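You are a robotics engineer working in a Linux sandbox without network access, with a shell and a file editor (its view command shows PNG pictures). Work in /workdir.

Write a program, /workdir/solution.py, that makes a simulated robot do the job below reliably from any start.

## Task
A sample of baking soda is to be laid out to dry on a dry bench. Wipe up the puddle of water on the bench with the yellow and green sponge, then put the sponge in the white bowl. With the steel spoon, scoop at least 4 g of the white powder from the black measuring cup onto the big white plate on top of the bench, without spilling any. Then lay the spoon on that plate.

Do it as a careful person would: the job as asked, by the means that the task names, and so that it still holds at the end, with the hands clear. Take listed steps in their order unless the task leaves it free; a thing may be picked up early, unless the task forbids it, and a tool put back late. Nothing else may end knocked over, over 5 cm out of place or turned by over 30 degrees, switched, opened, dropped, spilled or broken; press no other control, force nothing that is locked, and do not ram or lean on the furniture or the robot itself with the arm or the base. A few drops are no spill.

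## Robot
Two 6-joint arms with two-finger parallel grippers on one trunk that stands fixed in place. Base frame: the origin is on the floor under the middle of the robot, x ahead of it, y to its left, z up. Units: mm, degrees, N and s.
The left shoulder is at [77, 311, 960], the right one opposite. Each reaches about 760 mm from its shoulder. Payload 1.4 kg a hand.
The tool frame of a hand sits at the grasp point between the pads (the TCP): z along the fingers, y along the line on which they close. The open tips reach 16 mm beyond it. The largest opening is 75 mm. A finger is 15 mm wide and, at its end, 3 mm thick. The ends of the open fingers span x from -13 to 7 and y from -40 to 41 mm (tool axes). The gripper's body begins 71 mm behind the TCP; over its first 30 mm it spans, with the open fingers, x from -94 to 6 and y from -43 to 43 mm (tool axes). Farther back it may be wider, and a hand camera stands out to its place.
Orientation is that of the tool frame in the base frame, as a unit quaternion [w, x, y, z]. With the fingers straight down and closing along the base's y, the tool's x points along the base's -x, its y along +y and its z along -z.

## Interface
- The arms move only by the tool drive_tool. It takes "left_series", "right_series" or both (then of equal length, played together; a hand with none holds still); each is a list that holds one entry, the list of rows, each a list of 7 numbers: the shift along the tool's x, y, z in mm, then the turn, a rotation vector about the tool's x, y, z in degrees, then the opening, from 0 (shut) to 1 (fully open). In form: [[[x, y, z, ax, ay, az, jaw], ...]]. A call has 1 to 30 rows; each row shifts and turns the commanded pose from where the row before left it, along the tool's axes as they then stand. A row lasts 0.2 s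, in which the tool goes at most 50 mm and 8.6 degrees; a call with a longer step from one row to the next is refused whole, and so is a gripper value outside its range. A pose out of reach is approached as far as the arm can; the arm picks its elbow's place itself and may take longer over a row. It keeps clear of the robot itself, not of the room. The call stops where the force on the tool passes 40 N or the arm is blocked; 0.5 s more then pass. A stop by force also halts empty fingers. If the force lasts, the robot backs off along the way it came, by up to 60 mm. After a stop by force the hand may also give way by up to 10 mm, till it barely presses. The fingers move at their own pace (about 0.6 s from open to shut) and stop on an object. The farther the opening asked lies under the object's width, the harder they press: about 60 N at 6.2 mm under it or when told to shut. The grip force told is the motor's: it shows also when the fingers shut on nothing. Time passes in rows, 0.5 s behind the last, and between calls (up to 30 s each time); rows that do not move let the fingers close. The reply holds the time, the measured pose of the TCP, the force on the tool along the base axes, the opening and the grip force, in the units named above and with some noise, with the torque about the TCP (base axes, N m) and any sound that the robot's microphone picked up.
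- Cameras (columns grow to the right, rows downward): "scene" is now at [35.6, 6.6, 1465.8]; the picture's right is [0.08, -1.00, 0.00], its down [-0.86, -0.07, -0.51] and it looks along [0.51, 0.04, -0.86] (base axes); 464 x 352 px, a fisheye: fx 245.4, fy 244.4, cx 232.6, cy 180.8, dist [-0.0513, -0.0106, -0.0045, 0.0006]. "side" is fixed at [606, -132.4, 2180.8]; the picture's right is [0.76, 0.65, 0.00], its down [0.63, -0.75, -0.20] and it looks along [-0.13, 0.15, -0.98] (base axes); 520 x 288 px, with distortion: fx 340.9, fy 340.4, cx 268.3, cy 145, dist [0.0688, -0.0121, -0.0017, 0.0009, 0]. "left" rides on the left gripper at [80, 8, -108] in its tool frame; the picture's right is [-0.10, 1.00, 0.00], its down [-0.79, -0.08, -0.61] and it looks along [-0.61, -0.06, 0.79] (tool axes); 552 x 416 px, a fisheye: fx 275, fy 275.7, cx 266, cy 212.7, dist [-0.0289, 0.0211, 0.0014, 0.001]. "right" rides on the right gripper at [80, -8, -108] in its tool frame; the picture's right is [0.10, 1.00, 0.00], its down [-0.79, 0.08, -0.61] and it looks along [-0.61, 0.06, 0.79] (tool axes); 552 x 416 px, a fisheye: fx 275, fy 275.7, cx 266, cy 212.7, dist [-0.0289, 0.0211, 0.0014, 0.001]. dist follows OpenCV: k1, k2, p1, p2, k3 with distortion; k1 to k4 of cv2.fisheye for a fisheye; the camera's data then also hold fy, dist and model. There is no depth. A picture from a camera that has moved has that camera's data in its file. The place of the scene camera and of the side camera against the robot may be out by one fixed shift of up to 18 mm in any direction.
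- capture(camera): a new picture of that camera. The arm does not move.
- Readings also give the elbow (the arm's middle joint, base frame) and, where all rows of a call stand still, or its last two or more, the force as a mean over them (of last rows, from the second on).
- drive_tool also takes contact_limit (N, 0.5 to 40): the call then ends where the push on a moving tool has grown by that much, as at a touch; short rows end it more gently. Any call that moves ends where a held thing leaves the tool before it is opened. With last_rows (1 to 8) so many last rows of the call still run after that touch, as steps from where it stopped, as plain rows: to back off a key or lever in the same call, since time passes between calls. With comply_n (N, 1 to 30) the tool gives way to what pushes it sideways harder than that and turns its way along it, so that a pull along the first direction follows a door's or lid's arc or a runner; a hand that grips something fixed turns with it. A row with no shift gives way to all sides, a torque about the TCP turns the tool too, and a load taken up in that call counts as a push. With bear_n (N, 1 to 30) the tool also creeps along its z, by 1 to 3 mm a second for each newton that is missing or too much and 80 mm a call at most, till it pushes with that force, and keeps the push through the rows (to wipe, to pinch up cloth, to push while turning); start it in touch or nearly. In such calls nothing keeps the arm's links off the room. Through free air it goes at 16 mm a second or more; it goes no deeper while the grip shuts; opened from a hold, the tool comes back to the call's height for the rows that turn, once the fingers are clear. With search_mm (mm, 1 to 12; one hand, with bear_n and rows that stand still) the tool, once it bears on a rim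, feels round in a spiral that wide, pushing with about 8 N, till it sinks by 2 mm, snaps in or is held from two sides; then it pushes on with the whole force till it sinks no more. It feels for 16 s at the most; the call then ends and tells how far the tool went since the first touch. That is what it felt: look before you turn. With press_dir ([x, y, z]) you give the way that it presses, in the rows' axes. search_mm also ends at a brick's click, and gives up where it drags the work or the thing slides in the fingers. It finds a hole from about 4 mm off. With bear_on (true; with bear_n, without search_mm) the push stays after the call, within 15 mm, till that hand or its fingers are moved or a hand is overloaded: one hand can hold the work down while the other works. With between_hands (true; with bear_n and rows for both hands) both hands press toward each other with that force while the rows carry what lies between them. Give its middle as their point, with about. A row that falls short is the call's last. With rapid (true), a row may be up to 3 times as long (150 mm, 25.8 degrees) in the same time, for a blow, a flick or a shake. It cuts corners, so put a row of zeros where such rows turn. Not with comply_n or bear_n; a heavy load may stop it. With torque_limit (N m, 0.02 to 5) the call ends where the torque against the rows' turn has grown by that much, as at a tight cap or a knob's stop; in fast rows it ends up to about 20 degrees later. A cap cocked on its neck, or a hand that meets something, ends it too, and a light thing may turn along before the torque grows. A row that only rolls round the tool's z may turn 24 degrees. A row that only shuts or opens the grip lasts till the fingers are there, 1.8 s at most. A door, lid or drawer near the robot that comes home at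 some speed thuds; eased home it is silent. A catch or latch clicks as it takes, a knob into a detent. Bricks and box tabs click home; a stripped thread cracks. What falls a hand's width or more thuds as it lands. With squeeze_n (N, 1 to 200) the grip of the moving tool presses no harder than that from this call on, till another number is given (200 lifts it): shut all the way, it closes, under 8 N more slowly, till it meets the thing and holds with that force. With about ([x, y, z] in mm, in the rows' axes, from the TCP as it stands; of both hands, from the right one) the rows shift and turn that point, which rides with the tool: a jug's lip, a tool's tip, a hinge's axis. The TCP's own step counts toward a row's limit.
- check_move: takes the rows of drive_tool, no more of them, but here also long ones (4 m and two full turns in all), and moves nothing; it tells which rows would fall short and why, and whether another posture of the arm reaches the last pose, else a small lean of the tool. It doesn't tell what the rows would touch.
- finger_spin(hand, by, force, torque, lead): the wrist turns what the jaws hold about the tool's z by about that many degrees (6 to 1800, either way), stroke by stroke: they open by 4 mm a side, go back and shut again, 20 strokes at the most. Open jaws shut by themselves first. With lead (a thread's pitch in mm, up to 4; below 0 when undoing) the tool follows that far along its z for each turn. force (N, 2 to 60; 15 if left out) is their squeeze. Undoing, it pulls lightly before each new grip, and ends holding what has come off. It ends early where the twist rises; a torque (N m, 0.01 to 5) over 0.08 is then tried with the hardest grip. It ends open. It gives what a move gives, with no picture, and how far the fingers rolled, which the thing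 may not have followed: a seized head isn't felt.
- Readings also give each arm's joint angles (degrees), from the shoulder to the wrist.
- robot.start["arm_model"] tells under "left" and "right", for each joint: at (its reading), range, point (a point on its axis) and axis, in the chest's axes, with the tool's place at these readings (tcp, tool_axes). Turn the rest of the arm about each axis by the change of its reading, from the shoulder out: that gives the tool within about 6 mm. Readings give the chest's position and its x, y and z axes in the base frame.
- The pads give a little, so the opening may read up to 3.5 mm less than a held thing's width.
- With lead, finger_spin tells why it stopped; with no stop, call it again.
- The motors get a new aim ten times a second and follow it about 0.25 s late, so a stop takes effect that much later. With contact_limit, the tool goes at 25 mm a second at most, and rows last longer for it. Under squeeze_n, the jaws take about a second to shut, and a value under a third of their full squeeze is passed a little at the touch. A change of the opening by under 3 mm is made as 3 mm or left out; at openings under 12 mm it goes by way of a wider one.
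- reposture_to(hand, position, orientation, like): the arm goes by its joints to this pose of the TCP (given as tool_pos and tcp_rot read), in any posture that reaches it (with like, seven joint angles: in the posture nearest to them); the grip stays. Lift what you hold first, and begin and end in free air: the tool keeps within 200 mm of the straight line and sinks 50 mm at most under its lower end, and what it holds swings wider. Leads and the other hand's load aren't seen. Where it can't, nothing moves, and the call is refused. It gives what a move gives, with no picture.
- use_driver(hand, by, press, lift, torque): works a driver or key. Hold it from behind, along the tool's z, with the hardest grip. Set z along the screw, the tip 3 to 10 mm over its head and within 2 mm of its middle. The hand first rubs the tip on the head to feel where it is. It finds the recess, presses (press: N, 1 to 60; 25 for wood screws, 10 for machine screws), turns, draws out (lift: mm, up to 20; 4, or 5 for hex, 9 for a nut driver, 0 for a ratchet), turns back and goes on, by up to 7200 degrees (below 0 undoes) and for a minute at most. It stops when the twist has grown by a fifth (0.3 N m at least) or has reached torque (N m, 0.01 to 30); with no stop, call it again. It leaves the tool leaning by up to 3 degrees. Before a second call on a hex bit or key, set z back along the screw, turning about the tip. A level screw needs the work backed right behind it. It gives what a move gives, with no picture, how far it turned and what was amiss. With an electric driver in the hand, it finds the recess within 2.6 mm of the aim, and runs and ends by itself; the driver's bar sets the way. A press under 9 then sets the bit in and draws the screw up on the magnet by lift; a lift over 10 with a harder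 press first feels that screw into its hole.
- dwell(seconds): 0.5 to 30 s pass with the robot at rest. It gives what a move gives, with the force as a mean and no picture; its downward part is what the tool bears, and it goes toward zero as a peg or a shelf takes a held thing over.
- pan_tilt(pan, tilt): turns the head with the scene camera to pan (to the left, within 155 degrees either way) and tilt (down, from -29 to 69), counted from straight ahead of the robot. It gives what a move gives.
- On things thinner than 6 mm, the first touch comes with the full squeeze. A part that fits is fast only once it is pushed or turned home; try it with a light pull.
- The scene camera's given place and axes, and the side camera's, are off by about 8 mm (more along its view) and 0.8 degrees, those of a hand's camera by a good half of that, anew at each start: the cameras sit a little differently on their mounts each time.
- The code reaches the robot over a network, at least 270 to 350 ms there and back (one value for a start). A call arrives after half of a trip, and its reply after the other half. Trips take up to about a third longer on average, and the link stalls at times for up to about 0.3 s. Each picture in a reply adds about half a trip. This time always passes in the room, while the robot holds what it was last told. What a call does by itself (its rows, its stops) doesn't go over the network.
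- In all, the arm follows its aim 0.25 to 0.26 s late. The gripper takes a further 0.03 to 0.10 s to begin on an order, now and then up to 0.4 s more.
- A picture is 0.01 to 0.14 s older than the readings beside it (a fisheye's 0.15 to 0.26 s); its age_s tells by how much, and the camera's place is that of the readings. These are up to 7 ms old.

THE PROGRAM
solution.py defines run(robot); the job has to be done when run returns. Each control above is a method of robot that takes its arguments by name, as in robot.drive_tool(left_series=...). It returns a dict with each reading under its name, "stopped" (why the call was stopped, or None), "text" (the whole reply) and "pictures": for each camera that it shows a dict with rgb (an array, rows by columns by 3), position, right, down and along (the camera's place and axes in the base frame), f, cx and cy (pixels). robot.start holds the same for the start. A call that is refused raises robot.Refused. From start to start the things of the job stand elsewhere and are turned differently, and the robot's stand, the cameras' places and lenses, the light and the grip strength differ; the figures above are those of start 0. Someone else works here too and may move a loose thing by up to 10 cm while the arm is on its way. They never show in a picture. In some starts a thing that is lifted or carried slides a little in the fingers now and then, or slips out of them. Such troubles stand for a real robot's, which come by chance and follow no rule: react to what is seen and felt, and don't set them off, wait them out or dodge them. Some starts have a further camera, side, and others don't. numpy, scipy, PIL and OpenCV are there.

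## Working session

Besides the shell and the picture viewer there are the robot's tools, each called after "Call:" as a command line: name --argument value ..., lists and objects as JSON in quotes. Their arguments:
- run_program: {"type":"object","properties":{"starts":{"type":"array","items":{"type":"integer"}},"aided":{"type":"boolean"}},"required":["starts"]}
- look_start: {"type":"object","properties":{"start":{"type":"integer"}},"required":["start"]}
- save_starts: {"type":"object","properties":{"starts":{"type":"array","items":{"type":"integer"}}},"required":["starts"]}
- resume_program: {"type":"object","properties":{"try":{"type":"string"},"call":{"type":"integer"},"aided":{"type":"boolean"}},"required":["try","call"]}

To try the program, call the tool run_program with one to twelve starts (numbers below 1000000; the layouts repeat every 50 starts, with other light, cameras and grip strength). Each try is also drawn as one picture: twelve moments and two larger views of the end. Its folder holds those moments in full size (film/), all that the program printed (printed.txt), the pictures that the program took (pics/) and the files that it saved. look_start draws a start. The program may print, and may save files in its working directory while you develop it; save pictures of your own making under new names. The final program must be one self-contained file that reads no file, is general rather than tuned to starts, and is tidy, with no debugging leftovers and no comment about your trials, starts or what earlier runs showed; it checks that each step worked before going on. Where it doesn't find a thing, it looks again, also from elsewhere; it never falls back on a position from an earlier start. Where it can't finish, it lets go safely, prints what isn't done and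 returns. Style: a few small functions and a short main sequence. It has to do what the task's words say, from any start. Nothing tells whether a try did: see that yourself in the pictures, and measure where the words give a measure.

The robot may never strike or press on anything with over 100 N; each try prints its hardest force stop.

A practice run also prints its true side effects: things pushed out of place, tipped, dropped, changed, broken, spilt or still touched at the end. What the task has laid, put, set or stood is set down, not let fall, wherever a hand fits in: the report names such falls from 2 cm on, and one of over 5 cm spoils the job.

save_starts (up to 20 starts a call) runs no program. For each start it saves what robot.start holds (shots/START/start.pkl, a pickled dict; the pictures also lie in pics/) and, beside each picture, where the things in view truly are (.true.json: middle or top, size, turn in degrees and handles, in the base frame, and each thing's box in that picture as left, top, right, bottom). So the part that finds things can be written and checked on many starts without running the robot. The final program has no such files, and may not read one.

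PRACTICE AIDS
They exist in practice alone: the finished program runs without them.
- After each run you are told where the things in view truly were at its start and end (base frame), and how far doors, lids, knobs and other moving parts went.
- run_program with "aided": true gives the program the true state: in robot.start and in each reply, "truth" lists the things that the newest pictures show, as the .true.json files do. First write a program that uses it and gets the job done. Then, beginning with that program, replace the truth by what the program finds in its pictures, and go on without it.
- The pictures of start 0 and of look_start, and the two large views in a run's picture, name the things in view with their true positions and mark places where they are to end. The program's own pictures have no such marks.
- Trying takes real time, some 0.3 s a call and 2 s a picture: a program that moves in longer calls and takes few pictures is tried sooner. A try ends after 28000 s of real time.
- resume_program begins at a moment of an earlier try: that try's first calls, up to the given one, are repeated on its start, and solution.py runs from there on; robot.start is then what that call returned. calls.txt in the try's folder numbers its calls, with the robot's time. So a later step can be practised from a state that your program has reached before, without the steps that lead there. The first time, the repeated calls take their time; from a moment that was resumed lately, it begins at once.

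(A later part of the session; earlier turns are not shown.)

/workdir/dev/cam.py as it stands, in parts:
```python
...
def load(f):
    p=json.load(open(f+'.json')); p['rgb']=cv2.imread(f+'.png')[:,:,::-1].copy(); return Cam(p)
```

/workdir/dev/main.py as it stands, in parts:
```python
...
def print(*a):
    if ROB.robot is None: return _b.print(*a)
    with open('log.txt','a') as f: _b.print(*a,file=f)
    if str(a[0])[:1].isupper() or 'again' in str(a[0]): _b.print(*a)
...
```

Call:
run_program --starts '[104,106,108,109,110,112,113,114,117,118,119,120]'

```text
start 104: the program crashed; ended at 235 s after 90 calls; force stops 0; side effects: none; picture: runs/027_start104/film.png
truly, at the start (base frame, mm): sponge middle [442.0, 296.0, 816.0]; used cereal bowl middle [620.0, 330.0, 834.0], turned 87.0 degrees; spoon middle [270.0, -73.0, 809.0], turned 106.0 degrees; measuring cup middle [459.0, -213.0, 828.0], turned -87.0 degrees; dinner plate middle [470.0, 30.0, 812.0], turned -90.0 degrees; left bench drawer middle [441.0, 232.0, 674.0], slid to 0.0 (shut 0.0, open 420.0)
truly, at the end (base frame, mm): sponge middle [621.0, 330.0, 840.0]; used cereal bowl middle [620.0, 330.0, 834.0], turned 87.0 degrees; spoon middle [459.0, -10.0, 822.0], turned 127.0 degrees; measuring cup middle [459.0, -213.0, 828.0], turned -87.0 degrees; dinner plate middle [470.0, 30.0, 812.0], turned -90.0 degrees; toothbrush middle [735.0, 150.0, 808.0], turned -85.0 degrees; left bench drawer middle [441.0, 232.0, 674.0], slid to 0.0 (shut 0.0, open 420.0); funnel middle [850.0, -90.0, 862.0], turned 0.0 degrees; spray bottle middle [880.0, 60.0, 935.0], turned -90.0 degrees; kitchen scale tare button middle [714.0, -355.0, 819.0], slid to -0.0 (shut 0.0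, open 2.0); spray bottle trigger middle [880.0, 96.0, 1025.0], turned to -0.0 degrees (shut 0.0, open 20.0); kitchen scale middle [800.0, -300.0, 809.0], turned -90.0 degrees; vinegar bottle middle [870.0, 200.0, 916.0], turned -90.0 degrees; lid middle [870.0, 200.0, 1027.0], turned -90.0 degrees
truly, parts that move: left bench drawer slides from 0 (shut) to 420 (open) mm: 0 at the start, 0 to 0 on the way, 0 at the end; right bench drawer slides from 0 (shut) to 420 (open) mm: 0 at the start, 0 to 0 on the way, 0 at the end; spray bottle trigger turns from 0 (shut) to 20 (open) degrees: -0 at the start, -0 to -0 on the way, -0 at the end; kitchen scale tare button slides from 0 (shut) to 2 (open) mm: -0 at the start, -0 to -0 on the way, -0 at the end
Trying again, as the spoon slipped out of the fingers.
About 10 g of powder are on the plate.
Traceback (most recent call last):
  File "solution.py", line 945, in run
    try: f(ROB)
         ~^^^^^
  File "solution.py", line 890, in run
    job.with_tool(right, "spoon", [job.spoon_powder, job.lay_spoon])
    ~~~~~~~~~~~~~^^^^^^^^^^^^^^^^^^^^^^^^^^^^^^^^^^^^^^^^^^^^^^^^^^^
  File "solution.py", line 869, in with_tool
    steps[0](arm)
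    ~~~~~~~~^^^^^
  File "solution.py", line 860, in lay_spoon
    if not spoon_on_plate(self.look_at(arm, self.places["plate"], 170), self.places["plate"]):
                          ~~~~~~~~~~~~^^^^^^^^^^^^^^^^^^^^^^^^^^^^^^^^
  File "solution.py", line 684, in look_at
    arm.travel(arm.raised(arm.within_reach(above, place)), speed=14 if arm.load == "spoon" else 34)
    ~~~~~~~~~~^^^^^^^^^^^^^^^^^^^^^^^^^^^^^^^^^^^^^^^^^^^^^^^^^^^^^^^^^^^^^^^^^^^^^^^^^^^^^^^^^^^^^
  File "solution.py", line 586, in travel
    self.follow([self.raised(pose, height) for pose in way] + [goal], speed)
    ~~~~~~~~~~~^^^^^^^^^^^^^^^^^^^^^^^^^^^^^^^^^^^^^^^^^^^^^^^^^^^^^^^^^^^^^
  File "solution.py", line 959, in _f
    try: return _follow(s,poses,speed)
                ~~~~~~~^^^^^^^^^^^^^^^
  File "solution.py", line 574, in follow
    self.drive(aims)
    ~~~~~~~~~~^^^^^^
  File "solution.py", line 550, in drive
    self.reply = self.robot.drive_tool(**{f"{self.side}_series": [rows]}, **options)
                 ~~~~~~~~~~~~~~~~~~~~~^^^^^^^^^^^^^^^^^^^^^^^^^^^^^^^^^^^^^^^^^^^^^^
  File "solution.py", line 938, in call
    r=getattr(s.robot,name)(**k); s.log.append((name,k,s.pack(r))); return r
Refused: row 1 steps farther than a row can; nothing moved

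start 106: the program ran to its end; ended at 203 s after 73 calls; force stops 0; side effects: none; picture: runs/027_start106/film.png
truly, at the start (base frame, mm): sponge middle [498.0, 353.0, 816.0]; used cereal bowl middle [676.0, 263.0, 834.0], turned -180.0 degrees; spoon middle [334.0, -87.0, 809.0], turned -103.0 degrees; measuring cup middle [506.0, -224.0, 828.0], turned -54.0 degrees; dinner plate middle [520.0, 30.0, 812.0], turned -90.0 degrees
truly, at the end (base frame, mm): sponge middle [684.0, 261.0, 842.0]; used cereal bowl middle [676.0, 263.0, 834.0], turned -180.0 degrees; spoon middle [496.0, -15.0, 823.0], turned 101.0 degrees; measuring cup middle [506.0, -224.0, 828.0], turned -54.0 degrees; dinner plate middle [520.0, 30.0, 812.0], turned -90.0 degrees; used mug middle [400.0, -618.0, 847.0], turned -90.0 degrees; right bench drawer middle [490.0, -413.0, 674.0], slid to 0.0 (shut 0.0, open 420.0)
truly, parts that move: left bench drawer slides from 0 (shut) to 420 (open) mm: 0 at the start, 0 to 0 on the way, 0 at the end; right bench drawer slides from 0 (shut) to 420 (open) mm: 0 at the start, 0 to 0 on the way, 0 at the end; spray bottle trigger turns from 0 (shut) to 20 (open) degrees: -0 at the start, -0 to -0 on the way, -0 at the end; kitchen scale tare button slides from 0 (shut) to 2 (open) mm: -0 at the start, -0 to -0 on the way, -0 at the end
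About 14 g of powder are on the plate.

start 108: the program ran to its end; ended at 211 s after 79 calls; force stops 0; side effects: none; picture: runs/027_start108/film.png
truly, at the start (base frame, mm): sponge middle [453.0, 206.0, 816.0]; used cereal bowl middle [620.0, 180.0, 834.0], turned -90.0 degrees; spoon middle [252.0, -177.0, 809.0], turned 93.0 degrees; measuring cup middle [468.0, -281.0, 828.0], turned -97.0 degrees; dinner plate middle [470.0, -20.0, 812.0], turned -90.0 degrees; cutlery basket middle [396.0, 796.0, 833.0], turned 0.0 degrees
truly, at the end (base frame, mm): sponge middle [624.0, 180.0, 841.0]; used cereal bowl middle [620.0, 180.0, 834.0], turned -90.0 degrees; spoon middle [455.0, -61.0, 822.0], turned 122.0 degrees; measuring cup middle [468.0, -281.0, 828.0], turned -97.0 degrees; dinner plate middle [470.0, -20.0, 812.0], turned -90.0 degrees; used mug middle [350.0, -668.0, 847.0], turned -90.0 degrees; right bench drawer middle [440.0, -463.0, 674.0], slid to 0.0 (shut 0.0, open 420.0); cutlery basket middle [396.0, 796.0, 833.0], turned 0.0 degrees
truly, parts that move: right bench drawer slides from 0 (shut) to 420 (open) mm: 0 at the start, 0 to 0 on the way, 0 at the end; left bench drawer slides from 0 (shut) to 420 (open) mm: 0 at the start, 0 to 0 on the way, 0 at the end; spray bottle trigger turns from 0 (shut) to 20 (open) degrees: -0 at the start, -0 to -0 on the way, -0 at the end; kitchen scale tare button slides from 0 (shut) to 2 (open) mm: -0 at the start, -0 to -0 on the way, -0 at the end
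About 14 g of powder are on the plate.

start 109: the program ran to its end; ended at 205 s after 77 calls; force stops 0; side effects: none; picture: runs/027_start109/film.png
truly, at the start (base frame, mm): sponge middle [546.0, 172.0, 816.0]; used cereal bowl middle [720.0, 130.0, 834.0], turned -90.0 degrees; spoon middle [372.0, -78.0, 809.0], turned -100.0 degrees; measuring cup middle [490.0, -305.0, 828.0], turned -87.0 degrees; dinner plate middle [570.0, -70.0, 812.0], turned -90.0 degrees; cutlery basket middle [496.0, 746.0, 833.0], turned 0.0 degrees
truly, at the end (base frame, mm): sponge middle [731.0, 126.0, 843.0]; used cereal bowl middle [720.0, 130.0, 834.0], turned -90.0 degrees; spoon middle [537.0, -110.0, 823.0], turned 97.0 degrees; measuring cup middle [490.0, -305.0, 828.0], turned -87.0 degrees; dinner plate middle [570.0, -70.0, 812.0], turned -90.0 degrees; used mug middle [450.0, -718.0, 847.0], turned -90.0 degrees; right bench drawer middle [540.0, -513.0, 674.0], slid to 0.0 (shut 0.0, open 420.0)
truly, parts that move: right bench drawer slides from 0 (shut) to 420 (open) mm: 0 at the start, 0 to 0 on the way, 0 at the end; left bench drawer slides from 0 (shut) to 420 (open) mm: 0 at the start, 0 to 0 on the way, 0 at the end; spray bottle trigger turns from 0 (shut) to 20 (open) degrees: -0 at the start, -0 to -0 on the way, -0 at the end; kitchen scale tare button slides from 0 (shut) to 2 (open) mm: -0 at the start, -0 to -0 on the way, -0 at the end
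About 9 g of powder are on the plate.

start 110: the program ran to its end; ended at 204 s after 78 calls; force stops 0; side effects: none; picture: runs/027_start110/film.png
truly, at the start (base frame, mm): sponge middle [502.0, 241.0, 816.0]; used cereal bowl middle [702.0, 290.0, 834.0], turned -84.0 degrees; spoon middle [313.0, -153.0, 809.0], turned 98.0 degrees; measuring cup middle [495.0, -278.0, 828.0], turned -83.0 degrees; dinner plate middle [520.0, -20.0, 812.0], turned -90.0 degrees; cutlery basket middle [446.0, 796.0, 833.0], turned 0.0 degrees
truly, at the end (base frame, mm): sponge middle [686.0, 227.0, 841.0]; used cereal bowl middle [679.0, 228.0, 834.0], turned -84.0 degrees; spoon middle [495.0, -64.0, 823.0], turned 97.0 degrees; measuring cup middle [497.0, -277.0, 828.0], turned -80.0 degrees; dinner plate middle [520.0, -20.0, 812.0], turned -90.0 degrees; used mug middle [400.0, -668.0, 847.0], turned -90.0 degrees; right bench drawer middle [490.0, -463.0, 674.0], slid to 0.0 (shut 0.0, open 420.0)
truly, parts that move: right bench drawer slides from 0 (shut) to 420 (open) mm: 0 at the start, 0 to 0 on the way, 0 at the end; left bench drawer slides from 0 (shut) to 420 (open) mm: 0 at the start, 0 to 0 on the way, 0 at the end; spray bottle trigger turns from 0 (shut) to 20 (open) degrees: -0 at the start, -0 to -0 on the way, -0 at the end; detergent flap turns from 0 (shut) to 160 (open) degrees: -0 at the start, -0 to -0 on the way, -0 at the end; detergent flap release slides from 0 (shut) to 3 (open) mm: -0 at the start, -0 to -0 on the way, -0 at the end; kitchen scale tare button slides from 0 (shut) to 2 (open) mm: -0 at the start, -0 to -0 on the way, -0 at the end
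About 14 g of powder are on the plate.

start 112: the program crashed; ended at 198 s after 104 calls; force stops 0; side effects: sponge was dropped, not set down; sponge was let fall 12 cm into its place; picture: runs/027_start112/film.png
truly, at the start (base frame, mm): sponge middle [503.0, 320.0, 816.0]; used cereal bowl middle [720.0, 180.0, 834.0], turned -90.0 degrees; spoon middle [404.0, -118.0, 809.0], turned -90.0 degrees; measuring cup middle [577.0, -265.0, 828.0], turned -76.0 degrees; dinner plate middle [570.0, -20.0, 812.0], turned -90.0 degrees; cutlery basket middle [496.0, 796.0, 833.0], turned 0.0 degrees
truly, at the end (base frame, mm): sponge middle [730.0, 180.0, 843.0]; used cereal bowl middle [720.0, 180.0, 834.0], turned -90.0 degrees; spoon middle [404.0, -118.0, 809.0], turned -90.0 degrees; measuring cup middle [577.0, -265.0, 828.0], turned -76.0 degrees; dinner plate middle [570.0, -20.0, 812.0], turned -90.0 degrees; left bench drawer middle [541.0, 182.0, 674.0], slid to 0.0 (shut 0.0, open 420.0); used mug middle [450.0, -668.0, 847.0], turned -90.0 degrees; toothbrush middle [835.0, 100.0, 808.0], turned -85.0 degrees
truly, parts that move: left bench drawer slides from 0 (shut) to 420 (open) mm: 0 at the start, 0 to 0 on the way, 0 at the end; spray bottle trigger turns from 0 (shut) to 20 (open) degrees: -0 at the start, -0 to -0 on the way, -0 at the end; detergent flap release slides from 0 (shut) to 3 (open) mm: -0 at the start, -0 to -0 on the way, -0 at the end
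Trying again, as the left arm was stopped: stopped in row 9 (left hand): the arm was blocked; the commanded pose is now the measured one.
Trying again, as the left arm was stopped: stopped in row 11 (left hand): the arm was blocked; the commanded pose is now the measured one.
Traceback (most recent call last):
  File "solution.py", line 945, in run
    try: f(ROB)
         ~^^^^^
  File "solution.py", line 886, in run
    job.with_tool(left, "sponge", [job.wipe, job.put_in_bowl])
    ~~~~~~~~~~~~~^^^^^^^^^^^^^^^^^^^^^^^^^^^^^^^^^^^^^^^^^^^^^
  File "solution.py", line 867, in with_tool
    self.pick_up(arm, thing)
    ~~~~~~~~~~~~^^^^^^^^^^^^
  File "solution.py", line 769, in pick_up
    self.locate(arm, thing)
    ~~~~~~~~~~~^^^^^^^^^^^^
  File "solution.py", line 702, in locate
    raise Trouble(f"the {thing} is nowhere to be seen")
<run_path>.Trouble: the sponge is nowhere to be seen

start 113: the program crashed; ended at 41 s after 21 calls; force stops 0; side effects: sponge is still touched; sponge was laid on the spill, not wiped over it; picture: runs/027_start113/film.png
truly, at the start (base frame, mm): sponge middle [532.0, 288.0, 816.0]; used cereal bowl middle [698.0, 275.0, 834.0], turned -10.0 degrees; spoon middle [377.0, -31.0, 809.0], turned -85.0 degrees; measuring cup middle [593.0, -188.0, 828.0], turned 22.0 degrees; dinner plate middle [570.0, 30.0, 812.0], turned -90.0 degrees
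truly, at the end (base frame, mm): sponge middle [529.0, 289.0, 863.0]; used cereal bowl middle [698.0, 275.0, 834.0], turned -10.0 degrees; spoon middle [377.0, -31.0, 809.0], turned -85.0 degrees; measuring cup middle [593.0, -188.0, 828.0], turned 22.0 degrees; dinner plate middle [570.0, 30.0, 812.0], turned -90.0 degrees; left bench drawer middle [541.0, 232.0, 674.0], slid to 0.0 (shut 0.0, open 420.0); used mug middle [450.0, -618.0, 847.0], turned -90.0 degrees; toothbrush middle [835.0, 150.0, 808.0], turned -85.0 degrees; baking soda lid middle [900.0, 480.0, 895.0], turned -90.0 degrees; baking soda tub middle [900.0, 480.0, 849.0], turned -90.0 degrees; dishwasher salt tub middle [960.0, 330.0, 852.0], turned -90.0 degrees; dishwasher salt lid middle [960.0, 330.0, 902.0], turned -90.0 degrees
truly, parts that move: left bench drawer slides from 0 (shut) to 420 (open) mm: 0 at the start, 0 to 0 on the way, 0 at the end; spray bottle trigger turns from 0 (shut) to 20 (open) degrees: -0 at the start, -0 to -0 on the way, -0 at the end
Traceback (most recent call last):
  File "solution.py", line 945, in run
    try: f(ROB)
         ~^^^^^
  File "solution.py", line 886, in run
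    job.with_tool(left, "sponge", [job.wipe, job.put_in_bowl])
    ~~~~~~~~~~~~~^^^^^^^^^^^^^^^^^^^^^^^^^^^^^^^^^^^^^^^^^^^^^
  File "solution.py", line 869, in with_tool
    steps[0](arm)
    ~~~~~~~~^^^^^
  File "solution.py", line 798, in wipe
    arm.travel(shift(z=25) @ path[0])
    ~~~~~~~~~~^^^^^^^^^^^^^^^^^^^^^^^
  File "solution.py", line 584, in travel
    ends = [self.solve(self.raised(pose, height)) for pose in (start, goal)]
                       ~~~~~~~~~~~^^^^^^^^^^^^^^
  File "solution.py", line 502, in raised
    pose = self.within_reach(shift(z=max(height - apply(pose, room)[:, 2].min(), 0)) @ pose)
  File "solution.py", line 496, in within_reach
    raise Trouble(f"the {self.side} arm cannot reach {pose[:3, 3].round()}")
<run_path>.Trouble: the left arm cannot reach [537. 290. 910.]

start 114: the program ran to its end; ended at 209 s after 74 calls; force stops 0; side effects: none; picture: runs/027_start114/film.png
truly, at the start (base frame, mm): sponge middle [491.0, 254.0, 816.0]; used cereal bowl middle [670.0, 130.0, 834.0], turned -90.0 degrees; spoon middle [330.0, -150.0, 809.0], turned -90.0 degrees; measuring cup middle [500.0, -333.0, 828.0], turned -148.0 degrees; dinner plate middle [520.0, -70.0, 812.0], turned -90.0 degrees; cutlery basket middle [446.0, 746.0, 833.0], turned 0.0 degrees
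truly, at the end (base frame, mm): sponge middle [676.0, 126.0, 841.0]; used cereal bowl middle [670.0, 130.0, 834.0], turned -90.0 degrees; spoon middle [498.0, -112.0, 823.0], turned 106.0 degrees; measuring cup middle [500.0, -333.0, 828.0], turned -148.0 degrees; dinner plate middle [520.0, -70.0, 812.0], turned -90.0 degrees; used mug middle [400.0, -718.0, 847.0], turned -90.0 degrees; right bench drawer middle [490.0, -513.0, 674.0], slid to 0.0 (shut 0.0, open 420.0); cutlery basket middle [446.0, 746.0, 833.0], turned 0.0 degrees
truly, parts that move: right bench drawer slides from 0 (shut) to 420 (open) mm: 0 at the start, 0 to 0 on the way, 0 at the end; left bench drawer slides from 0 (shut) to 420 (open) mm: 0 at the start, 0 to 0 on the way, 0 at the end; spray bottle trigger turns from 0 (shut) to 20 (open) degrees: -0 at the start, -0 to -0 on the way, -0 at the end; kitchen scale tare button slides from 0 (shut) to 2 (open) mm: -0 at the start, -0 to -0 on the way, -0 at the end
About 11 g of powder are on the plate.

start 117: the program ran to its end; ended at 197 s after 72 calls; force stops 0; side effects: none; picture: runs/027_start117/film.png
truly, at the start (base frame, mm): sponge middle [463.0, 288.0, 816.0]; used cereal bowl middle [628.0, 228.0, 834.0], turned 91.0 degrees; spoon middle [280.0, -100.0, 809.0], turned -90.0 degrees; measuring cup middle [430.0, -261.0, 828.0], turned -110.0 degrees; dinner plate middle [470.0, -20.0, 812.0], turned -90.0 degrees; cutlery basket middle [396.0, 796.0, 833.0], turned 0.0 degrees
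truly, at the end (base frame, mm): sponge middle [632.0, 228.0, 841.0]; used cereal bowl middle [628.0, 228.0, 834.0], turned 91.0 degrees; spoon middle [455.0, -62.0, 822.0], turned 122.0 degrees; measuring cup middle [430.0, -261.0, 828.0], turned -110.0 degrees; dinner plate middle [470.0, -20.0, 812.0], turned -90.0 degrees; used mug middle [350.0, -668.0, 847.0], turned -90.0 degrees; right bench drawer middle [440.0, -463.0, 674.0], slid to 0.0 (shut 0.0, open 420.0); cutlery basket middle [396.0, 796.0, 833.0], turned 0.0 degrees
truly, parts that move: right bench drawer slides from 0 (shut) to 420 (open) mm: 0 at the start, 0 to 0 on the way, 0 at the end; left bench drawer slides from 0 (shut) to 420 (open) mm: 0 at the start, 0 to 0 on the way, 0 at the end; spray bottle trigger turns from 0 (shut) to 20 (open) degrees: -0 at the start, -0 to -0 on the way, -0 at the end; kitchen scale tare button slides from 0 (shut) to 2 (open) mm: -0 at the start, -0 to -0 on the way, -0 at the end
About 14 g of powder are on the plate.

start 118: the program ran to its end; ended at 202 s after 73 calls; force stops 0; side effects: none; picture: runs/027_start118/film.png
truly, at the start (base frame, mm): sponge middle [505.0, 310.0, 816.0]; used cereal bowl middle [670.0, 180.0, 834.0], turned -90.0 degrees; spoon middle [324.0, -89.0, 809.0], turned -72.0 degrees; measuring cup middle [497.0, -263.0, 828.0], turned -124.0 degrees; dinner plate middle [520.0, -20.0, 812.0], turned -90.0 degrees; cutlery basket middle [446.0, 796.0, 833.0], turned 0.0 degrees
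truly, at the end (base frame, mm): sponge middle [676.0, 178.0, 842.0]; used cereal bowl middle [670.0, 180.0, 834.0], turned -90.0 degrees; spoon middle [498.0, -63.0, 823.0], turned 112.0 degrees; measuring cup middle [497.0, -262.0, 828.0], turned -124.0 degrees; dinner plate middle [520.0, -20.0, 812.0], turned -90.0 degrees; used mug middle [400.0, -668.0, 847.0], turned -90.0 degrees; right bench drawer middle [490.0, -463.0, 674.0], slid to 0.0 (shut 0.0, open 420.0)
truly, parts that move: right bench drawer slides from 0 (shut) to 420 (open) mm: 0 at the start, 0 to 0 on the way, 0 at the end; left bench drawer slides from 0 (shut) to 420 (open) mm: 0 at the start, 0 to 0 on the way, 0 at the end; spray bottle trigger turns from 0 (shut) to 20 (open) degrees: -0 at the start, -0 to -0 on the way, -0 at the end; kitchen scale tare button slides from 0 (shut) to 2 (open) mm: -0 at the start, -0 to -0 on the way, -0 at the end
About 14 g of powder are on the plate.

start 119: the program ran to its end; ended at 201 s after 74 calls; force stops 0; side effects: none; picture: runs/027_start119/film.png
truly, at the start (base frame, mm): sponge middle [474.0, 129.0, 816.0]; used cereal bowl middle [620.0, 130.0, 834.0], turned -90.0 degrees; spoon middle [280.0, -150.0, 809.0], turned -90.0 degrees; measuring cup middle [318.0, -340.0, 828.0], turned -117.0 degrees; dinner plate middle [470.0, -70.0, 812.0], turned -90.0 degrees; cutlery basket middle [396.0, 746.0, 833.0], turned 0.0 degrees; left bench drawer middle [440.0, 132.0, 674.0], slid to 0.0 (shut 0.0, open 420.0)
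truly, at the end (base frame, mm): sponge middle [622.0, 128.0, 840.0]; used cereal bowl middle [620.0, 130.0, 834.0], turned -90.0 degrees; spoon middle [451.0, -109.0, 822.0], turned 115.0 degrees; measuring cup middle [318.0, -340.0, 828.0], turned -117.0 degrees; dinner plate middle [470.0, -70.0, 812.0], turned -90.0 degrees; used mug middle [350.0, -718.0, 847.0], turned -90.0 degrees; right bench drawer middle [440.0, -513.0, 674.0], slid to 0.0 (shut 0.0, open 420.0); cutlery basket middle [396.0, 746.0, 833.0], turned 0.0 degrees
truly, parts that move: left bench drawer slides from 0 (shut) to 420 (open) mm: 0 at the start, 0 to 0 on the way, 0 at the end; right bench drawer slides from 0 (shut) to 420 (open) mm: 0 at the start, 0 to 0 on the way, 0 at the end; spray bottle trigger turns from 0 (shut) to 20 (open) degrees: -0 at the start, -0 to -0 on the way, -0 at the end; kitchen scale tare button slides from 0 (shut) to 2 (open) mm: -0 at the start, -0 to -0 on the way, -0 at the end
About 10 g of powder are on the plate.

start 120: the program ran to its end; ended at 187 s after 71 calls; force stops 0; side effects: none; picture: runs/027_start120/film.png
truly, at the start (base frame, mm): sponge middle [446.0, 244.0, 816.0]; used cereal bowl middle [620.0, 130.0, 834.0], turned -90.0 degrees; spoon middle [277.0, -243.0, 809.0], turned 98.0 degrees; measuring cup middle [404.0, -277.0, 828.0], turned 12.0 degrees; dinner plate middle [470.0, -70.0, 812.0], turned -90.0 degrees; left bench drawer middle [440.0, 132.0, 674.0], slid to 0.0 (shut 0.0, open 420.0)
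truly, at the end (base frame, mm): sponge middle [624.0, 128.0, 841.0]; used cereal bowl middle [620.0, 130.0, 834.0], turned -90.0 degrees; spoon middle [455.0, -108.0, 822.0], turned 123.0 degrees; measuring cup middle [404.0, -277.0, 828.0], turned 12.0 degrees; dinner plate middle [470.0, -70.0, 812.0], turned -90.0 degrees; used mug middle [350.0, -718.0, 847.0], turned -90.0 degrees; right bench drawer middle [440.0, -513.0, 674.0], slid to 0.0 (shut 0.0, open 420.0); cutlery basket middle [396.0, 746.0, 833.0], turned 0.0 degrees
truly, parts that move: left bench drawer slides from 0 (shut) to 420 (open) mm: 0 at the start, 0 to 0 on the way, 0 at the end; right bench drawer slides from 0 (shut) to 420 (open) mm: 0 at the start, 0 to 0 on the way, 0 at the end; spray bottle trigger turns from 0 (shut) to 20 (open) degrees: -0 at the start, -0 to -0 on the way, -0 at the end; kitchen scale tare button slides from 0 (shut) to 2 (open) mm: -0 at the start, -0 to -0 on the way, -0 at the end
About 12 g of powder are on the plate.
```

```bash
cd /workdir && echo 113; cat runs/027_start113/log.txt | tail -12; echo 112; sed -n 1,60p runs/027_start112/log.txt | cut -c1-200
```

```text
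113
[4] 7s survey/park r [ 249. -425. 1001.] miss [-1.  1.  1.] F [ 2. -0. -1.] gap 75.0 
[7] 14s locate/look_at l [ 456.   74. 1036.] miss [-1. -1. -1.] F [-3.  1. -1.] gap 75.0 
   find plate view 2 [574.4  30.4 800.   -1. ] 0.76 1.0 OK
[9] 18s locate/look_at l [615. 271. 953.] miss [1. 1. 3.] F [ 6. -0.  3.] gap 75.0 
   find bowl view 3 [709.8 274.5 800.   -2.5] 0.6 0.84 OK
[11] 21s locate/look_at l [423. 243. 960.] miss [ 0.  2. -0.] F [ 6. -0.  1.] gap 75.0 
[13] 23s pick_up/locate/look_at l [500. 283. 961.] miss [ 1.  1. -0.] F [-8. -0. -2.] gap 75.0 
   find sponge view 5 [538.2 287.6 800.   93.8] 0.9 1.0 OK
[16] 30s pick_up/approach l [539. 289. 879.] miss [1. 1. 5.] F [ 2. -0.  2.] gap 75.0 
   find sponge view 6 [538.3 290.6 800.   93.6] 0.84 0.95 OK
[18] 33s pick_up l [538. 291. 825.] miss [-0.  1. -1.] F [ 0. -1.  2.] gap 75.0 
[21] 41s pick_up l [537. 290. 871.] miss [-1. -0. -3.] F [-8. -1. -2.] gap 47.6 
112
[3] 3s survey/park l [ 250.  426. 1001.] miss [ 0. -0.  1.] F [-0. -1. -0.] gap 75.1 
[4] 7s survey/park r [ 250. -425.  999.] miss [-0.  1. -1.] F [-4.  3. -3.] gap 75.1 
[7] 14s locate/look_at l [ 472.   43. 1037.] miss [ 0. -0. -0.] F [-7.  4. -3.] gap 75.1 
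   find plate view 2 [596.9 -30.3 800.   -0.4] 0.88 1.0 OK
[9] 18s locate/look_at l [639. 203. 949.] miss [-0.  3.  4.] F [-6.  2.  0.] gap 75.1 
   find bowl view 3 [743.9 175.5 800.    0.2] 0.57 0.67 OK
[11] 22s locate/look_at l [419. 207. 955.] miss [-6.  1. -6.] F [ 2.  0. -0.] gap 75.1 
[13] 24s locate/look_at l [491. 181. 959.] miss [-0. -0. -2.] F [-12.   4.  -4.] gap 75.1 
[15] 27s pick_up/locate/look_at l [481. 325. 957.] miss [-1.  1. -4.] F [-3. -1. -3.] gap 75.1 
   find sponge view 6 [527.8 314.8 800.   22.3] 0.92 1.0 OK
[18] 32s pick_up/approach l [527. 314. 877.] miss [-0. -1.  3.] F [1. 0. 2.] gap 75.1 
   find sponge view 7 [525.9 313.5 800.   22. ] 0.87 0.97 OK
[20] 36s pick_up l [525. 313. 825.] miss [-1. -1. -1.] F [-1.  1.  2.] gap 75.1 
[23] 43s pick_up l [525. 315. 871.] miss [-1.  1. -3.] F [-1. -0. -3.] gap 44.9 
[24] 46s wipe l [452. 260. 846.] miss [-1. -1.  0.] F [-0.  0.  2.] gap 44.9 
[26] 57s wipe l [460. 256. 826.] miss [ 6. -5.  5.] F [ 3. -3.  0.] gap 44.9 
[27] 59s wipe l [452. 264. 849.] miss [-1.  3. -2.] F [-2. -0. -3.] gap 44.9 
[28] 62s wipe/look_at l [481. 372. 928.] miss [-1.  1. -0.] F [-11.  -3.  -3.] gap 44.9 
dry? 0.007936507936507936 [0.  1.2 2.3 3.3]
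[30] 66s put_in_bowl/approach l [741. 177. 915.] miss [ -3.   1. -22.] F [11. -1. -1.] gap 44.9 
   find bowl view 9 [688.3 245.9 800.    1. ] 0.18 0.37 NONE
[32] 70s put_in_bowl/approach/locate/look_at l [671. 372. 903.] miss [ -5.   1. -18.] F [ 8.  0. -1.] gap 44.9 
   find bowl view 10 [671.9 241.  800.   -5.5] 0.38 0.35 NONE
[34] 72s n_bowl/approach/locate/leads/survey/park r [ 251. -426. 1000.] miss [ 1. -0.  0.] F [ 0.  0. -1.] gap 75.1 
[37] 76s put_in_bowl/approach/locate/look_at l [647. 383. 945.] miss [ 3.  1. 19.] F [-15.  -4.  -3.] gap 44.9 
   find bowl view 11 [706.  85. 800.   0.] 0.11 0.0 NONE
[39] 78s n_bowl/approach/locate/leads/survey/park r [ 251. -426. 1000.] miss [ 1. -0.  0.] F [ 3. -1.  2.] gap 75.1 
[42] 82s put_in_bowl/approach/locate/look_at l [644. 384. 942.] miss [ 4.  2. 15.] F [-13.  -3.  -4.] gap 44.9 
   find bowl view 12 [662.3  15.6 800.   -2.2] 0.41 0.48 NONE
[44] 86s put_in_bowl/approach/locate/look_at l [346. 451. 961.] miss [2. 1. 1.] F [4. 1. 2.] gap 44.9 
   find bowl view 13 [258.  208.5 800.   25.5] 0.29 0.0 NONE
[46] 89s put_in_bowl/approach/locate/look_at l [493. 451. 962.] miss [ 0. -1.  6.] F [-0. -0.  2.] gap 44.9 
   find bowl view 14 [589.   47.5 800.  -72.1] 0.21 0.74 NONE
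[48] 93s put_in_bowl/approach/locate/look_at l [436. 244. 958.] miss [-0.  1. -2.] F [11. -2.  3.] gap 44.9 
   find bowl view 15 [286. -26. 800.   0.] 0.18 0.0 NONE
[50] 96s put_in_bowl/approach/locate/look_at l [545. 275. 948.] miss [-4.  0. -4.] F [-1. -0.  0.] gap 44.9 
   find bowl view 16 [523.9  50.5 800.    1.9] 0.36 0.56 OK
[52] 100s put_in_bowl/approach l [520.  53. 906.] miss [ -4.   3. -11.] F [ 5. -3. -2.] gap 44.9 
   find bowl view 17 [525.7   6.4 800.   -1.7] 0.54 0.59 OK
[54] 102s put_in_bowl/approach l [526.   7. 918.] miss [1. 0. 1.] F [-11.   7.  -3.] gap 44.9 
   find bowl view 18 [558.7  19.  800.   -1.5] 0.46 0.43 NONE
[56] 106s put_in_bowl/approach/locate/look_at l [561. 199. 937.] miss [ 1.  1. -4.] F [ 3. -0. -1.] gap 44.9 
   find bowl view 19 [556.2  14.6 800.   -0.8] 0.4 0.41 NONE
[58] 108s n_bowl/approach/locate/leads/survey/park r [ 250. -425. 1000.] miss [-0.  1. -0.] F [ 2. -2.  1.] gap 75.1 
[61] 113s put_in_bowl/approach/locate/look_at l [650. 380. 933.] miss [6. 1. 7.] F [9. 1. 1.] gap 44.9 
   find bowl view 20 [741.  180.4 800.    9.8] 0.53 0.77 OK
[63] 116s put_in_bowl/approach l [740. 179. 938.] miss [-1. -1.  1.] F [ 4. -0.  1.] gap 44.9 
   find bowl view 21 [758.4 171.8 800.   -0. ] 0.35 0.29 NONE
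[65] 120s put_in_bowl/approach/locate/look_at l [672. 375. 931.] miss [ 0. -0. 10.] F [-7. -2. -1.] gap 44.9 
   find bowl view 22 [751.8 182.6 800.    6.6] 0.49 0.77 OK
[67] 124s put_in_bowl/approach l [752. 181. 958.] miss [ 0. -1. 18.] F [-15.   3.  -3.] gap 44.9 
   find bowl view 23 [843.8 160.6 800.    0. ] 0.14 0.0 NONE
[69] 127s put_in_bowl/approach/locate/look_at l [671. 379. 912.] miss [ -3.   0. -13.] F [-8. -2. -4.] gap 44.9 
   find bowl view 24 [742.7 177.7 800.    2.5] 0.36 0.68 OK
[71] 131s put_in_bowl/approach l [733. 180. 882.] miss [-10.   2. -55.] F [ 4. -1. -2.] gap 44.9 stopped in row 9 (left hand): the arm was blocked; the commanded pose is now the measured one
Trying again, as the left arm was stopped: stopped in row 9 (left hand): the arm was blocked; the commanded pose is now the measured one.
[73] 136s let_go l [738. 179. 992.] miss [ 1. -1. 30.] F [ 0.  1. -1.] gap 74.8 
[74] 139s pick_up/locate/look_at l [503. 309. 969.] miss [-4. -4.  9.] F [-5. -1. -4.] gap 74.8 stopped in row 11 (left hand): the arm was blocked; the commanded pose is now the measured one
Trying again, as the left arm was stopped: stopped in row 11 (left hand): the arm was blocked; the commanded pose is now the measured one.
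[76] 143s let_go l [ 505.  309. 1043.] miss [ 2. -0.  7.] F [2. 0. 1.] gap 74.8 
```

```bash
cd /workdir && echo 104; grep -n "" runs/027_start104/log.txt | sed -n '34,100p' | cut -c1-220
```

```text
104
34:[46] 101s locate/look_at r [ 462. -178.  962.] miss [1. 1. 1.] F [0. 1. 2.] gap 75.1 
35:   find cup view 13 [ 439.  -191.8  800.   -86.6] 0.71 1.0 OK
36:[48] 105s pick_up/locate/look_at r [263.   2. 958.] miss [-1. -0. -2.] F [-2. -2. -1.] gap 75.1 
37:   find spoon view 14 [235.4 -14.8 800.  105.8] 0.57 0.97 OK
38:[51] 115s pick_up/approach r [257. -93. 866.] miss [-0. -1. -1.] F [-0.  0.  3.] gap 34.0 
39:   find spoon view 15 [239.1 -18.8 800.  105.2] 0.46 0.85 OK
40:[53] 120s pick_up r [261. -97. 818.] miss [ 1. -1. -1.] F [-2.  1.  2.] gap 34.0 
41:[56] 125s pick_up r [261. -96. 865.] miss [ 1.  0. -2.] F [-0.  0.  0.] gap 0.0 stopped in row 6 (right hand): the held thing left the tool; the commanded pose is now the measured one
42:Trying again, as the spoon slipped out of the fingers.
43:[58] 130s let_go r [261. -96. 930.] miss [-0.  0. -0.] F [-1. -1. -2.] gap 34.0 
44:[59] 136s pick_up/locate/look_at r [248.  -4. 960.] miss [-1. -0.  0.] F [-4. -9. -3.] gap 34.0 
45:   find spoon view 16 [243.  -18.6 800.  105.1] 0.69 0.99 OK
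46:[62] 146s pick_up/approach r [263. -97. 865.] miss [-0. -1. -2.] F [-4.  1.  1.] gap 34.0 
47:  look 17 right no seams
48:   find spoon view 17 [243.8 -25.4 800.  104.7] 0.6 0.88 OK
49:[64] 149s pick_up/approach r [ 263. -103.  866.] miss [-1. -0. -1.] F [ 2.  0. -1.] gap 34.0 
50:   find spoon view 18 [245.8 -24.2 800.  104.6] 0.6 0.95 OK
51:[66] 154s pick_up r [ 265. -101.  818.] miss [-1.  1. -1.] F [ 1. -0.  3.] gap 34.0 
52:[69] 159s pick_up r [ 268. -102.  867.] miss [ 2. -0.  0.] F [-2.  0. -2.] gap 8.2 
53:[70] 162s spoon_powder/sight_spoon r [ 374. -208.  902.] miss [ 1.  0. -1.] F [-6.  1. -2.] gap 8.2 
54:   inhand view 19 0.97
55:held [ 2.4 -0.2 -1.8  1.1  3.4 -0.2]
56:[72] 166s spoon_powder/approach r [ 439. -251.  898.] miss [ 1. -1. -0.] F [ 4. -1.  1.] gap 8.2 
57:   find cup view 20 [ 437.4 -194.4  800.   -82.6] 0.68 1.0 OK
58:[77] 192s spoon_powder r [ 400. -275.  877.] miss [-4.  0. -4.] F [-1.  0.  1.] gap 8.2 
59:[78] 199s spoon_powder/approach r [485. -66. 883.] miss [1. 0. 2.] F [-6. -0. -1.] gap 8.2 
60:   find plate view 21 [453.3  25.9 800.   -0.9] 0.9 1.0 OK
61:[81] 214s spoon_powder r [470.  23. 926.] miss [-2.  1. -6.] F [-3. -6. -2.] gap 8.2 
62:[82] 221s spoon_powder r [480. -79. 876.] miss [-1. -1. -5.] F [ 4.  0. -1.] gap 8.2 
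63:[83] 223s spoon_powder/approach r [419. -70. 897.] miss [-1.  1.  4.] F [11.  2. -0.] gap 8.2 
64:   find plate view 22 [452.   26.6 800.    0.4] 0.91 1.0 OK
65:About 10 g of powder are on the plate.
66:[85] 226s lay_spoon/approach r [456. -29. 894.] miss [5. 2. 3.] F [-12.  -5.  -3.] gap 8.2 
67:   find plate view 23 [459.7  29.8 800.    0. ] 0.83 1.0 OK
68:[87] 230s lay_spoon r [456. -27. 834.] miss [-3.  0.  2.] F [9. 3. 2.] gap 8.2 
69:[89] 234s lay_spoon/let_go r [488. -15. 907.] miss [31. 12.  9.] F [-16.  -5.  -5.] gap 25.8 
70:[90] 234s lay_spoon/look_at r [488. -15. 907.] miss [ 60. -18. -79.] F [-16.  -5.  -5.] gap 25.8 
```

```bash
cd /workdir && cat > dev/jt.py <<'E'
import sys,pickle,numpy as np
np.set_printoptions(precision=1,suppress=True,linewidth=200)
L=pickle.load(open(f'/workdir/runs/{sys.argv[1]}/calls.pkl','rb')); side=sys.argv[2]
if len(sys.argv)>5: print([r for r in L[0][2]['arm_model'][side]['range']])
for n in range(int(sys.argv[3]),int(sys.argv[4])):
    name,k,r=L[n]
    if name=='drive_tool' and side+'_series' in k: print(n,len(k[side+'_series'][0]),r['time_s'],np.array(r[side+'_joint angles']),np.array(r[side+'_tool_pos']),np.array(r[side+'_elbow']),r['text'][:0],r['stopped'] or '')
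E
python dev/jt.py 027_start112 left 7 78 r; python - <<'E'
import pickle
L=pickle.load(open('/workdir/runs/027_start112/calls.pkl','rb'))
print(L[30][2]['text'][:700])
L=pickle.load(open('/workdir/runs/027_start104/calls.pkl','rb'))
print(L[89][2]['text'][:700])
E
python dev/jt.py 027_start104 right 76 90
```

```text
[[-148.0, 173.0], [-88.0, 118.0], [0.0, 0.0], [2.0, 175.0], [-88.0, 88.0], [2.0, 178.0], [-118.0, 118.0]]
7 16 14.3 [32.  34.4  0.  49.6 71.3 88.2 -1.7] [ 453.9   48.9 1026.5] [ 203.1  210.  1177.7]  
9 10 18.1 [ 8.8 57.2  0.  31.4 61.2 88.9 -2.7] [621.2 211.9 939.7] [ 299.2  262.9 1103.1]  
11 9 21.5 [13.5 28.2  0.  75.2 77.9 88.3 -2.2] [397.6 215.4 955. ] [ 201.  266. 1193.]  
13 5 24.4 [14.4 41.9  0.  50.1 83.4 88.5 -2.5] [464.9 193.7 964.7] [ 250.1  251.1 1156. ]  
15 6 27.3 [-4.3 34.2  0.  64.5 76.2 88.8 -2.4] [456.  328.1 957.4] [ 228.1  312.9 1178. ]  
17 4 29.8 [-4.3 34.2  0.  64.5 76.3 88.8 -2.4] [456.  328.2 957.6] [ 228.1  312.9 1178. ]  
18 8 32.3 [-1.  31.   0.  90.6 36.8 98.7 17.5] [505.5 320.1 870.7] [ 216.   302.9 1186.1]  
20 7 35.5 [-0.6 35.   0.  96.8 26.9 99.1 17.7] [502.1 317.7 818.7] [ 230.9  301.9 1176. ]  
21 4 38.8 [-0.6 35.   0.  96.9 26.4 99.  17.5] [503.3 317.5 818.2] [ 231.9  301.9 1175.9]  
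22 4 40.5 [-0.6 35.1  0.  96.9 26.4 99.  17.5] [503.4 317.5 818.3] [ 231.9  301.9 1175.9]  
23 7 42.7 [-0.8 31.3  0.  91.5 36.1 99.  17.5] [502.5 319.6 864.1] [ 216.9  301.9 1185.9]  
24 10 45.6 [  5.5  18.4   0.  117.3  21.1  91.3   2.9] [430.  266.1 839.1] [ 162.8  290.2 1211. ]  
25 30 52.6 [ 12.4  25.9   0.  112.   18.4  96.1   9.3] [453.9 224.5 819. ] [ 192.2  271.  1198. ]  
26 20 57.4 [  5.6  21.4   0.  119.1  14.7  90.9   3.4] [437.8 262.7 818.2] [ 175.9  289.1 1206.1]  
27 5 59.3 [  5.1  18.4   0.  116.3  22.8  92.1   2.8] [430.1 270.5 842. ] [ 163.2  291.  1209.9]  
28 9 62.0 [ -9.   41.5   0.   59.3  79.4  86.7 -25.5] [459.6 372.8 929.6] [ 252.9  330.  1158.1]  
30 13 66.3 [ 9.4 70.9  0.  23.7 34.5 89.  -2.4] [728.1 188.8 901.1] [ 326.   256.2 1046. ]  
32 9 69.9 [ -9.7  69.8   0.   18.8  60.3  76.6 -17.2] [654.4 374.9 891. ] [ 324.1  344.9 1051. ]  
37 5 76.0 [-10.3  58.2   0.   32.1  59.1  77.4 -18.3] [630.6 380.7 931.1] [ 300.   344.2 1099. ]  
42 3 82.0 [-10.8  55.    0.   38.7  55.   77.5 -18.7] [627.4 385.9 929.6] [ 292.   344.  1112.1]  
44 12 86.2 [-24.8  18.5   0.   87.6  77.4  88.2 -32.6] [328.  444.3 961.4] [ 154.1  344.  1209.9]  
46 7 89.3 [-19.6  47.6   0.   41.   86.3  84.6 -24.3] [473.6 449.1 960.4] [ 261.9  372.  1138.1]  
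48 10 93.0 [ 10.7  34.2   0.   65.7  85.   88.8 -27.9] [417.6 250.  959. ] [ 224.8  269.  1178. ]  
50 6 96.0 [  2.3  53.4   0.   33.6  84.8  83.3 -23.1] [527.  279.3 945.7] [ 292.1  290.9 1117. ]  
52 9 99.6 [27.6 43.6  0.  63.4 51.  88.6 -2.3] [505.   65.2 897.6] [ 238.8  206.1 1151.2]  
54 4 102.2 [31.5 51.3  0.  47.3 57.8 88.6 -2.1] [513.6  19.8 909.6] [ 253.   182.  1124.9]  
56 8 105.5 [  9.5  43.6   0.   54.6  63.1  79.9 -22.1] [542.9 206.2 934.4] [ 258.8  266.9 1151. ]  
61 8 112.7 [-10.7  59.5   0.   30.7  59.2  77.2 -18.5] [632.9 384.3 926.3] [ 303.   346.1 1094.1]  
63 9 116.4 [ 9.4 65.6  0.  30.1 31.1 88.9 -2. ] [726.9 187.4 925.5] [ 317.1  257.2 1069.1]  
65 9 119.9 [ -9.9  65.    0.   21.3  59.9  76.8 -16.9] [653.2 377.5 925.7] [ 314.9  345.  1072. ]  
67 9 123.5 [ 9.2 61.2  0.  38.5 20.6 89.2 -2. ] [739.2 189.5 945.8] [ 308.1  260.  1087. ]  
69 9 127.2 [-10.4  55.2   0.   45.7  42.4  75.6 -16.1] [652.2 378.5 906.6] [ 293.1  343.1 1110.8]  
71 9 131.4 [ 9.6 76.   0.  17.1 40.4 89.1 -2. ] [718.7 187.3 873.8] [ 331.9  254.1 1024. ]  stopped in row 9 (left hand): the arm was blocked; the commanded pose is now the measured one
72 4 133.3 [ 9.6 74.6  0.  17.9 38.8 89.1 -2. ] [723.8 187.1 887.5] [ 331.2  253.9 1030. ]  
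73 7 135.5 [ 9.6 63.9  0.  23.3 35.6 89.3 -1.8] [727.4 186.  980.8] [ 313.1  256.9 1076. ]  
74 11 139.1 [-2.  31.4  0.  65.7 69.2 88.3 -1.3] [482.5 311.2 970.5] [ 217.9  306.1 1185.1]  stopped in row 11 (left hand): the arm was blocked; the commanded pose is now the measured one
75 4 140.8 [-2.  31.5  0.  65.3 69.5 88.3 -1.3] [482.7 310.8 972.1] [ 217.9  304.9 1184.9]  
76 7 143.1 [-2.1 30.9  0.  50.1 79.5 88.1 -1. ] [ 486.7  310.7 1043. ] [ 215.   306.  1187.1]  
77 11 146.2 [-28.8  -1.6   0.   99.8  85.5  88.8 -30.2] [ 235.4  417.7 1010.4] [  71.   306.1 1224. ]  
time_s: 66.3
left_tool_pos: [728.1, 188.8, 901.1]
left_tcp_rot: [0.429, 0.096, 0.898, -0.034]
left_force: [11.1, -1.2, -1.0]
left_wrist_torque: [0.05, 0.1, -0.14]
left_finger_gap: 44.9
left_gripper_force: 5.7
left_joint angles: [9.4, 70.9, 0.0, 23.7, 34.5, 89.0, -2.4]
left_elbow: [326.0, 256.2, 1046.0]
right_tool_pos: [236.9, -415.9, 1018.9]
right_tcp_rot: [-0.023, -0.03, 0.999, 0.027]
right_force: [-1.6, 1.8, 0.0]
right_wrist_torque: [-0.04, 0.01, 0.01]
right_finger_gap: 75.1
right_gripper_force: 0.1
right_joint angles: [-28.1, -1.3, 0.0, 97.6, 87.5, 88.6, -31.5]
right_elbow: [72.0, -307.0, 1223.9]
left joints allow a turn about the tool's z of: [110.0, -120.0]
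chest position: [0.0, -0.0, 9
time_s: 234.5
left_tool_pos: [252.7, 432.8, 1000.5]
left_tcp_rot: [0.012, 0.025, 0.999, 0.02]
left_force: [0.3, -1.1, 1.5]
left_wrist_torque: [0.02, -0.02, -0.02]
left_finger_gap: 70.4
left_gripper_force: 0.1
left_joint angles: [-28.1, -2.4, 0.0, 102.2, 78.0, 91.3, -31.0]
left_elbow: [68.0, 304.2, 1223.9]
right_tool_pos: [504.4, -2.7, 914.5]
right_tcp_rot: [-0.107, 0.436, 0.873, 0.19]
right_force: [-15.7, -5.2, -5.3]
right_wrist_torque: [0.42, -1.11, 0.0]
right_finger_gap: 25.8
right_gripper_force: 0.1
right_joint angles: [22.3, 61.0, 0.0, 34.8, 75.1, 66.3, 77.3]
right_elbow: [291.9, -204.9, 1088.0]
right joints allow a turn about the tool's z of: [40.0, -10.0]
chest position: [-0.1, -0.1, 9
76 30 188.7 [-14.2  14.9   0.  119.8  36.5  64.1 101.4] [ 420.8 -276.2  884.2] [ 144.9 -321.9 1214.8]  
77 11 191.7 [-19.7  18.6   0.  122.9  31.8  50.1  95.7] [ 416.  -278.4  884.4] [ 157.9 -335.  1210.2]  
78 26 198.8 [12.8 60.3  0.  50.2 72.4 50.7 78.5] [499.9 -57.9 887.2] [ 302.9 -245.  1091. ]  
80 30 207.6 [29.  60.5  0.  29.9 75.5 98.4 98.4] [541.5 -11.2 912.3] [ 278.1 -178.9 1090.2]  
81 28 214.0 [ 50.   58.4   0.   34.3  78.4 141.1 100.9] [481.3  42.8 938.1] [ 217. -112. 1098.]  
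82 30 220.8 [11.4 59.3  0.  54.2 71.2 50.7 77.7] [494.7 -70.8 878. ] [ 302.1 -250.8 1095. ]  
83 5 222.9 [17.  48.7  0.  64.9 73.4 59.6 69. ] [433.8 -61.1 897.9] [ 268.8 -236.2 1134.1]  
85 4 226.3 [22.5 58.3  0.  43.1 77.7 67.3 76.5] [472.9 -17.  897.9] [ 286.  -207.1 1098.9]  
87 11 230.5 [22.4 62.5  0.  49.3 69.6 66.4 77.4] [471.9 -15.8 838. ] [ 295. -203. 1082.]  
88 4 232.3 [22.4 62.5  0.  49.6 69.1 66.4 77.4] [472.6 -15.7 836.6] [ 295. -203. 1082.]  
89 7 234.5 [22.3 61.   0.  34.8 75.1 66.3 77.3] [504.4  -2.7 914.5] [ 291.9 -204.9 1088. ]  
```

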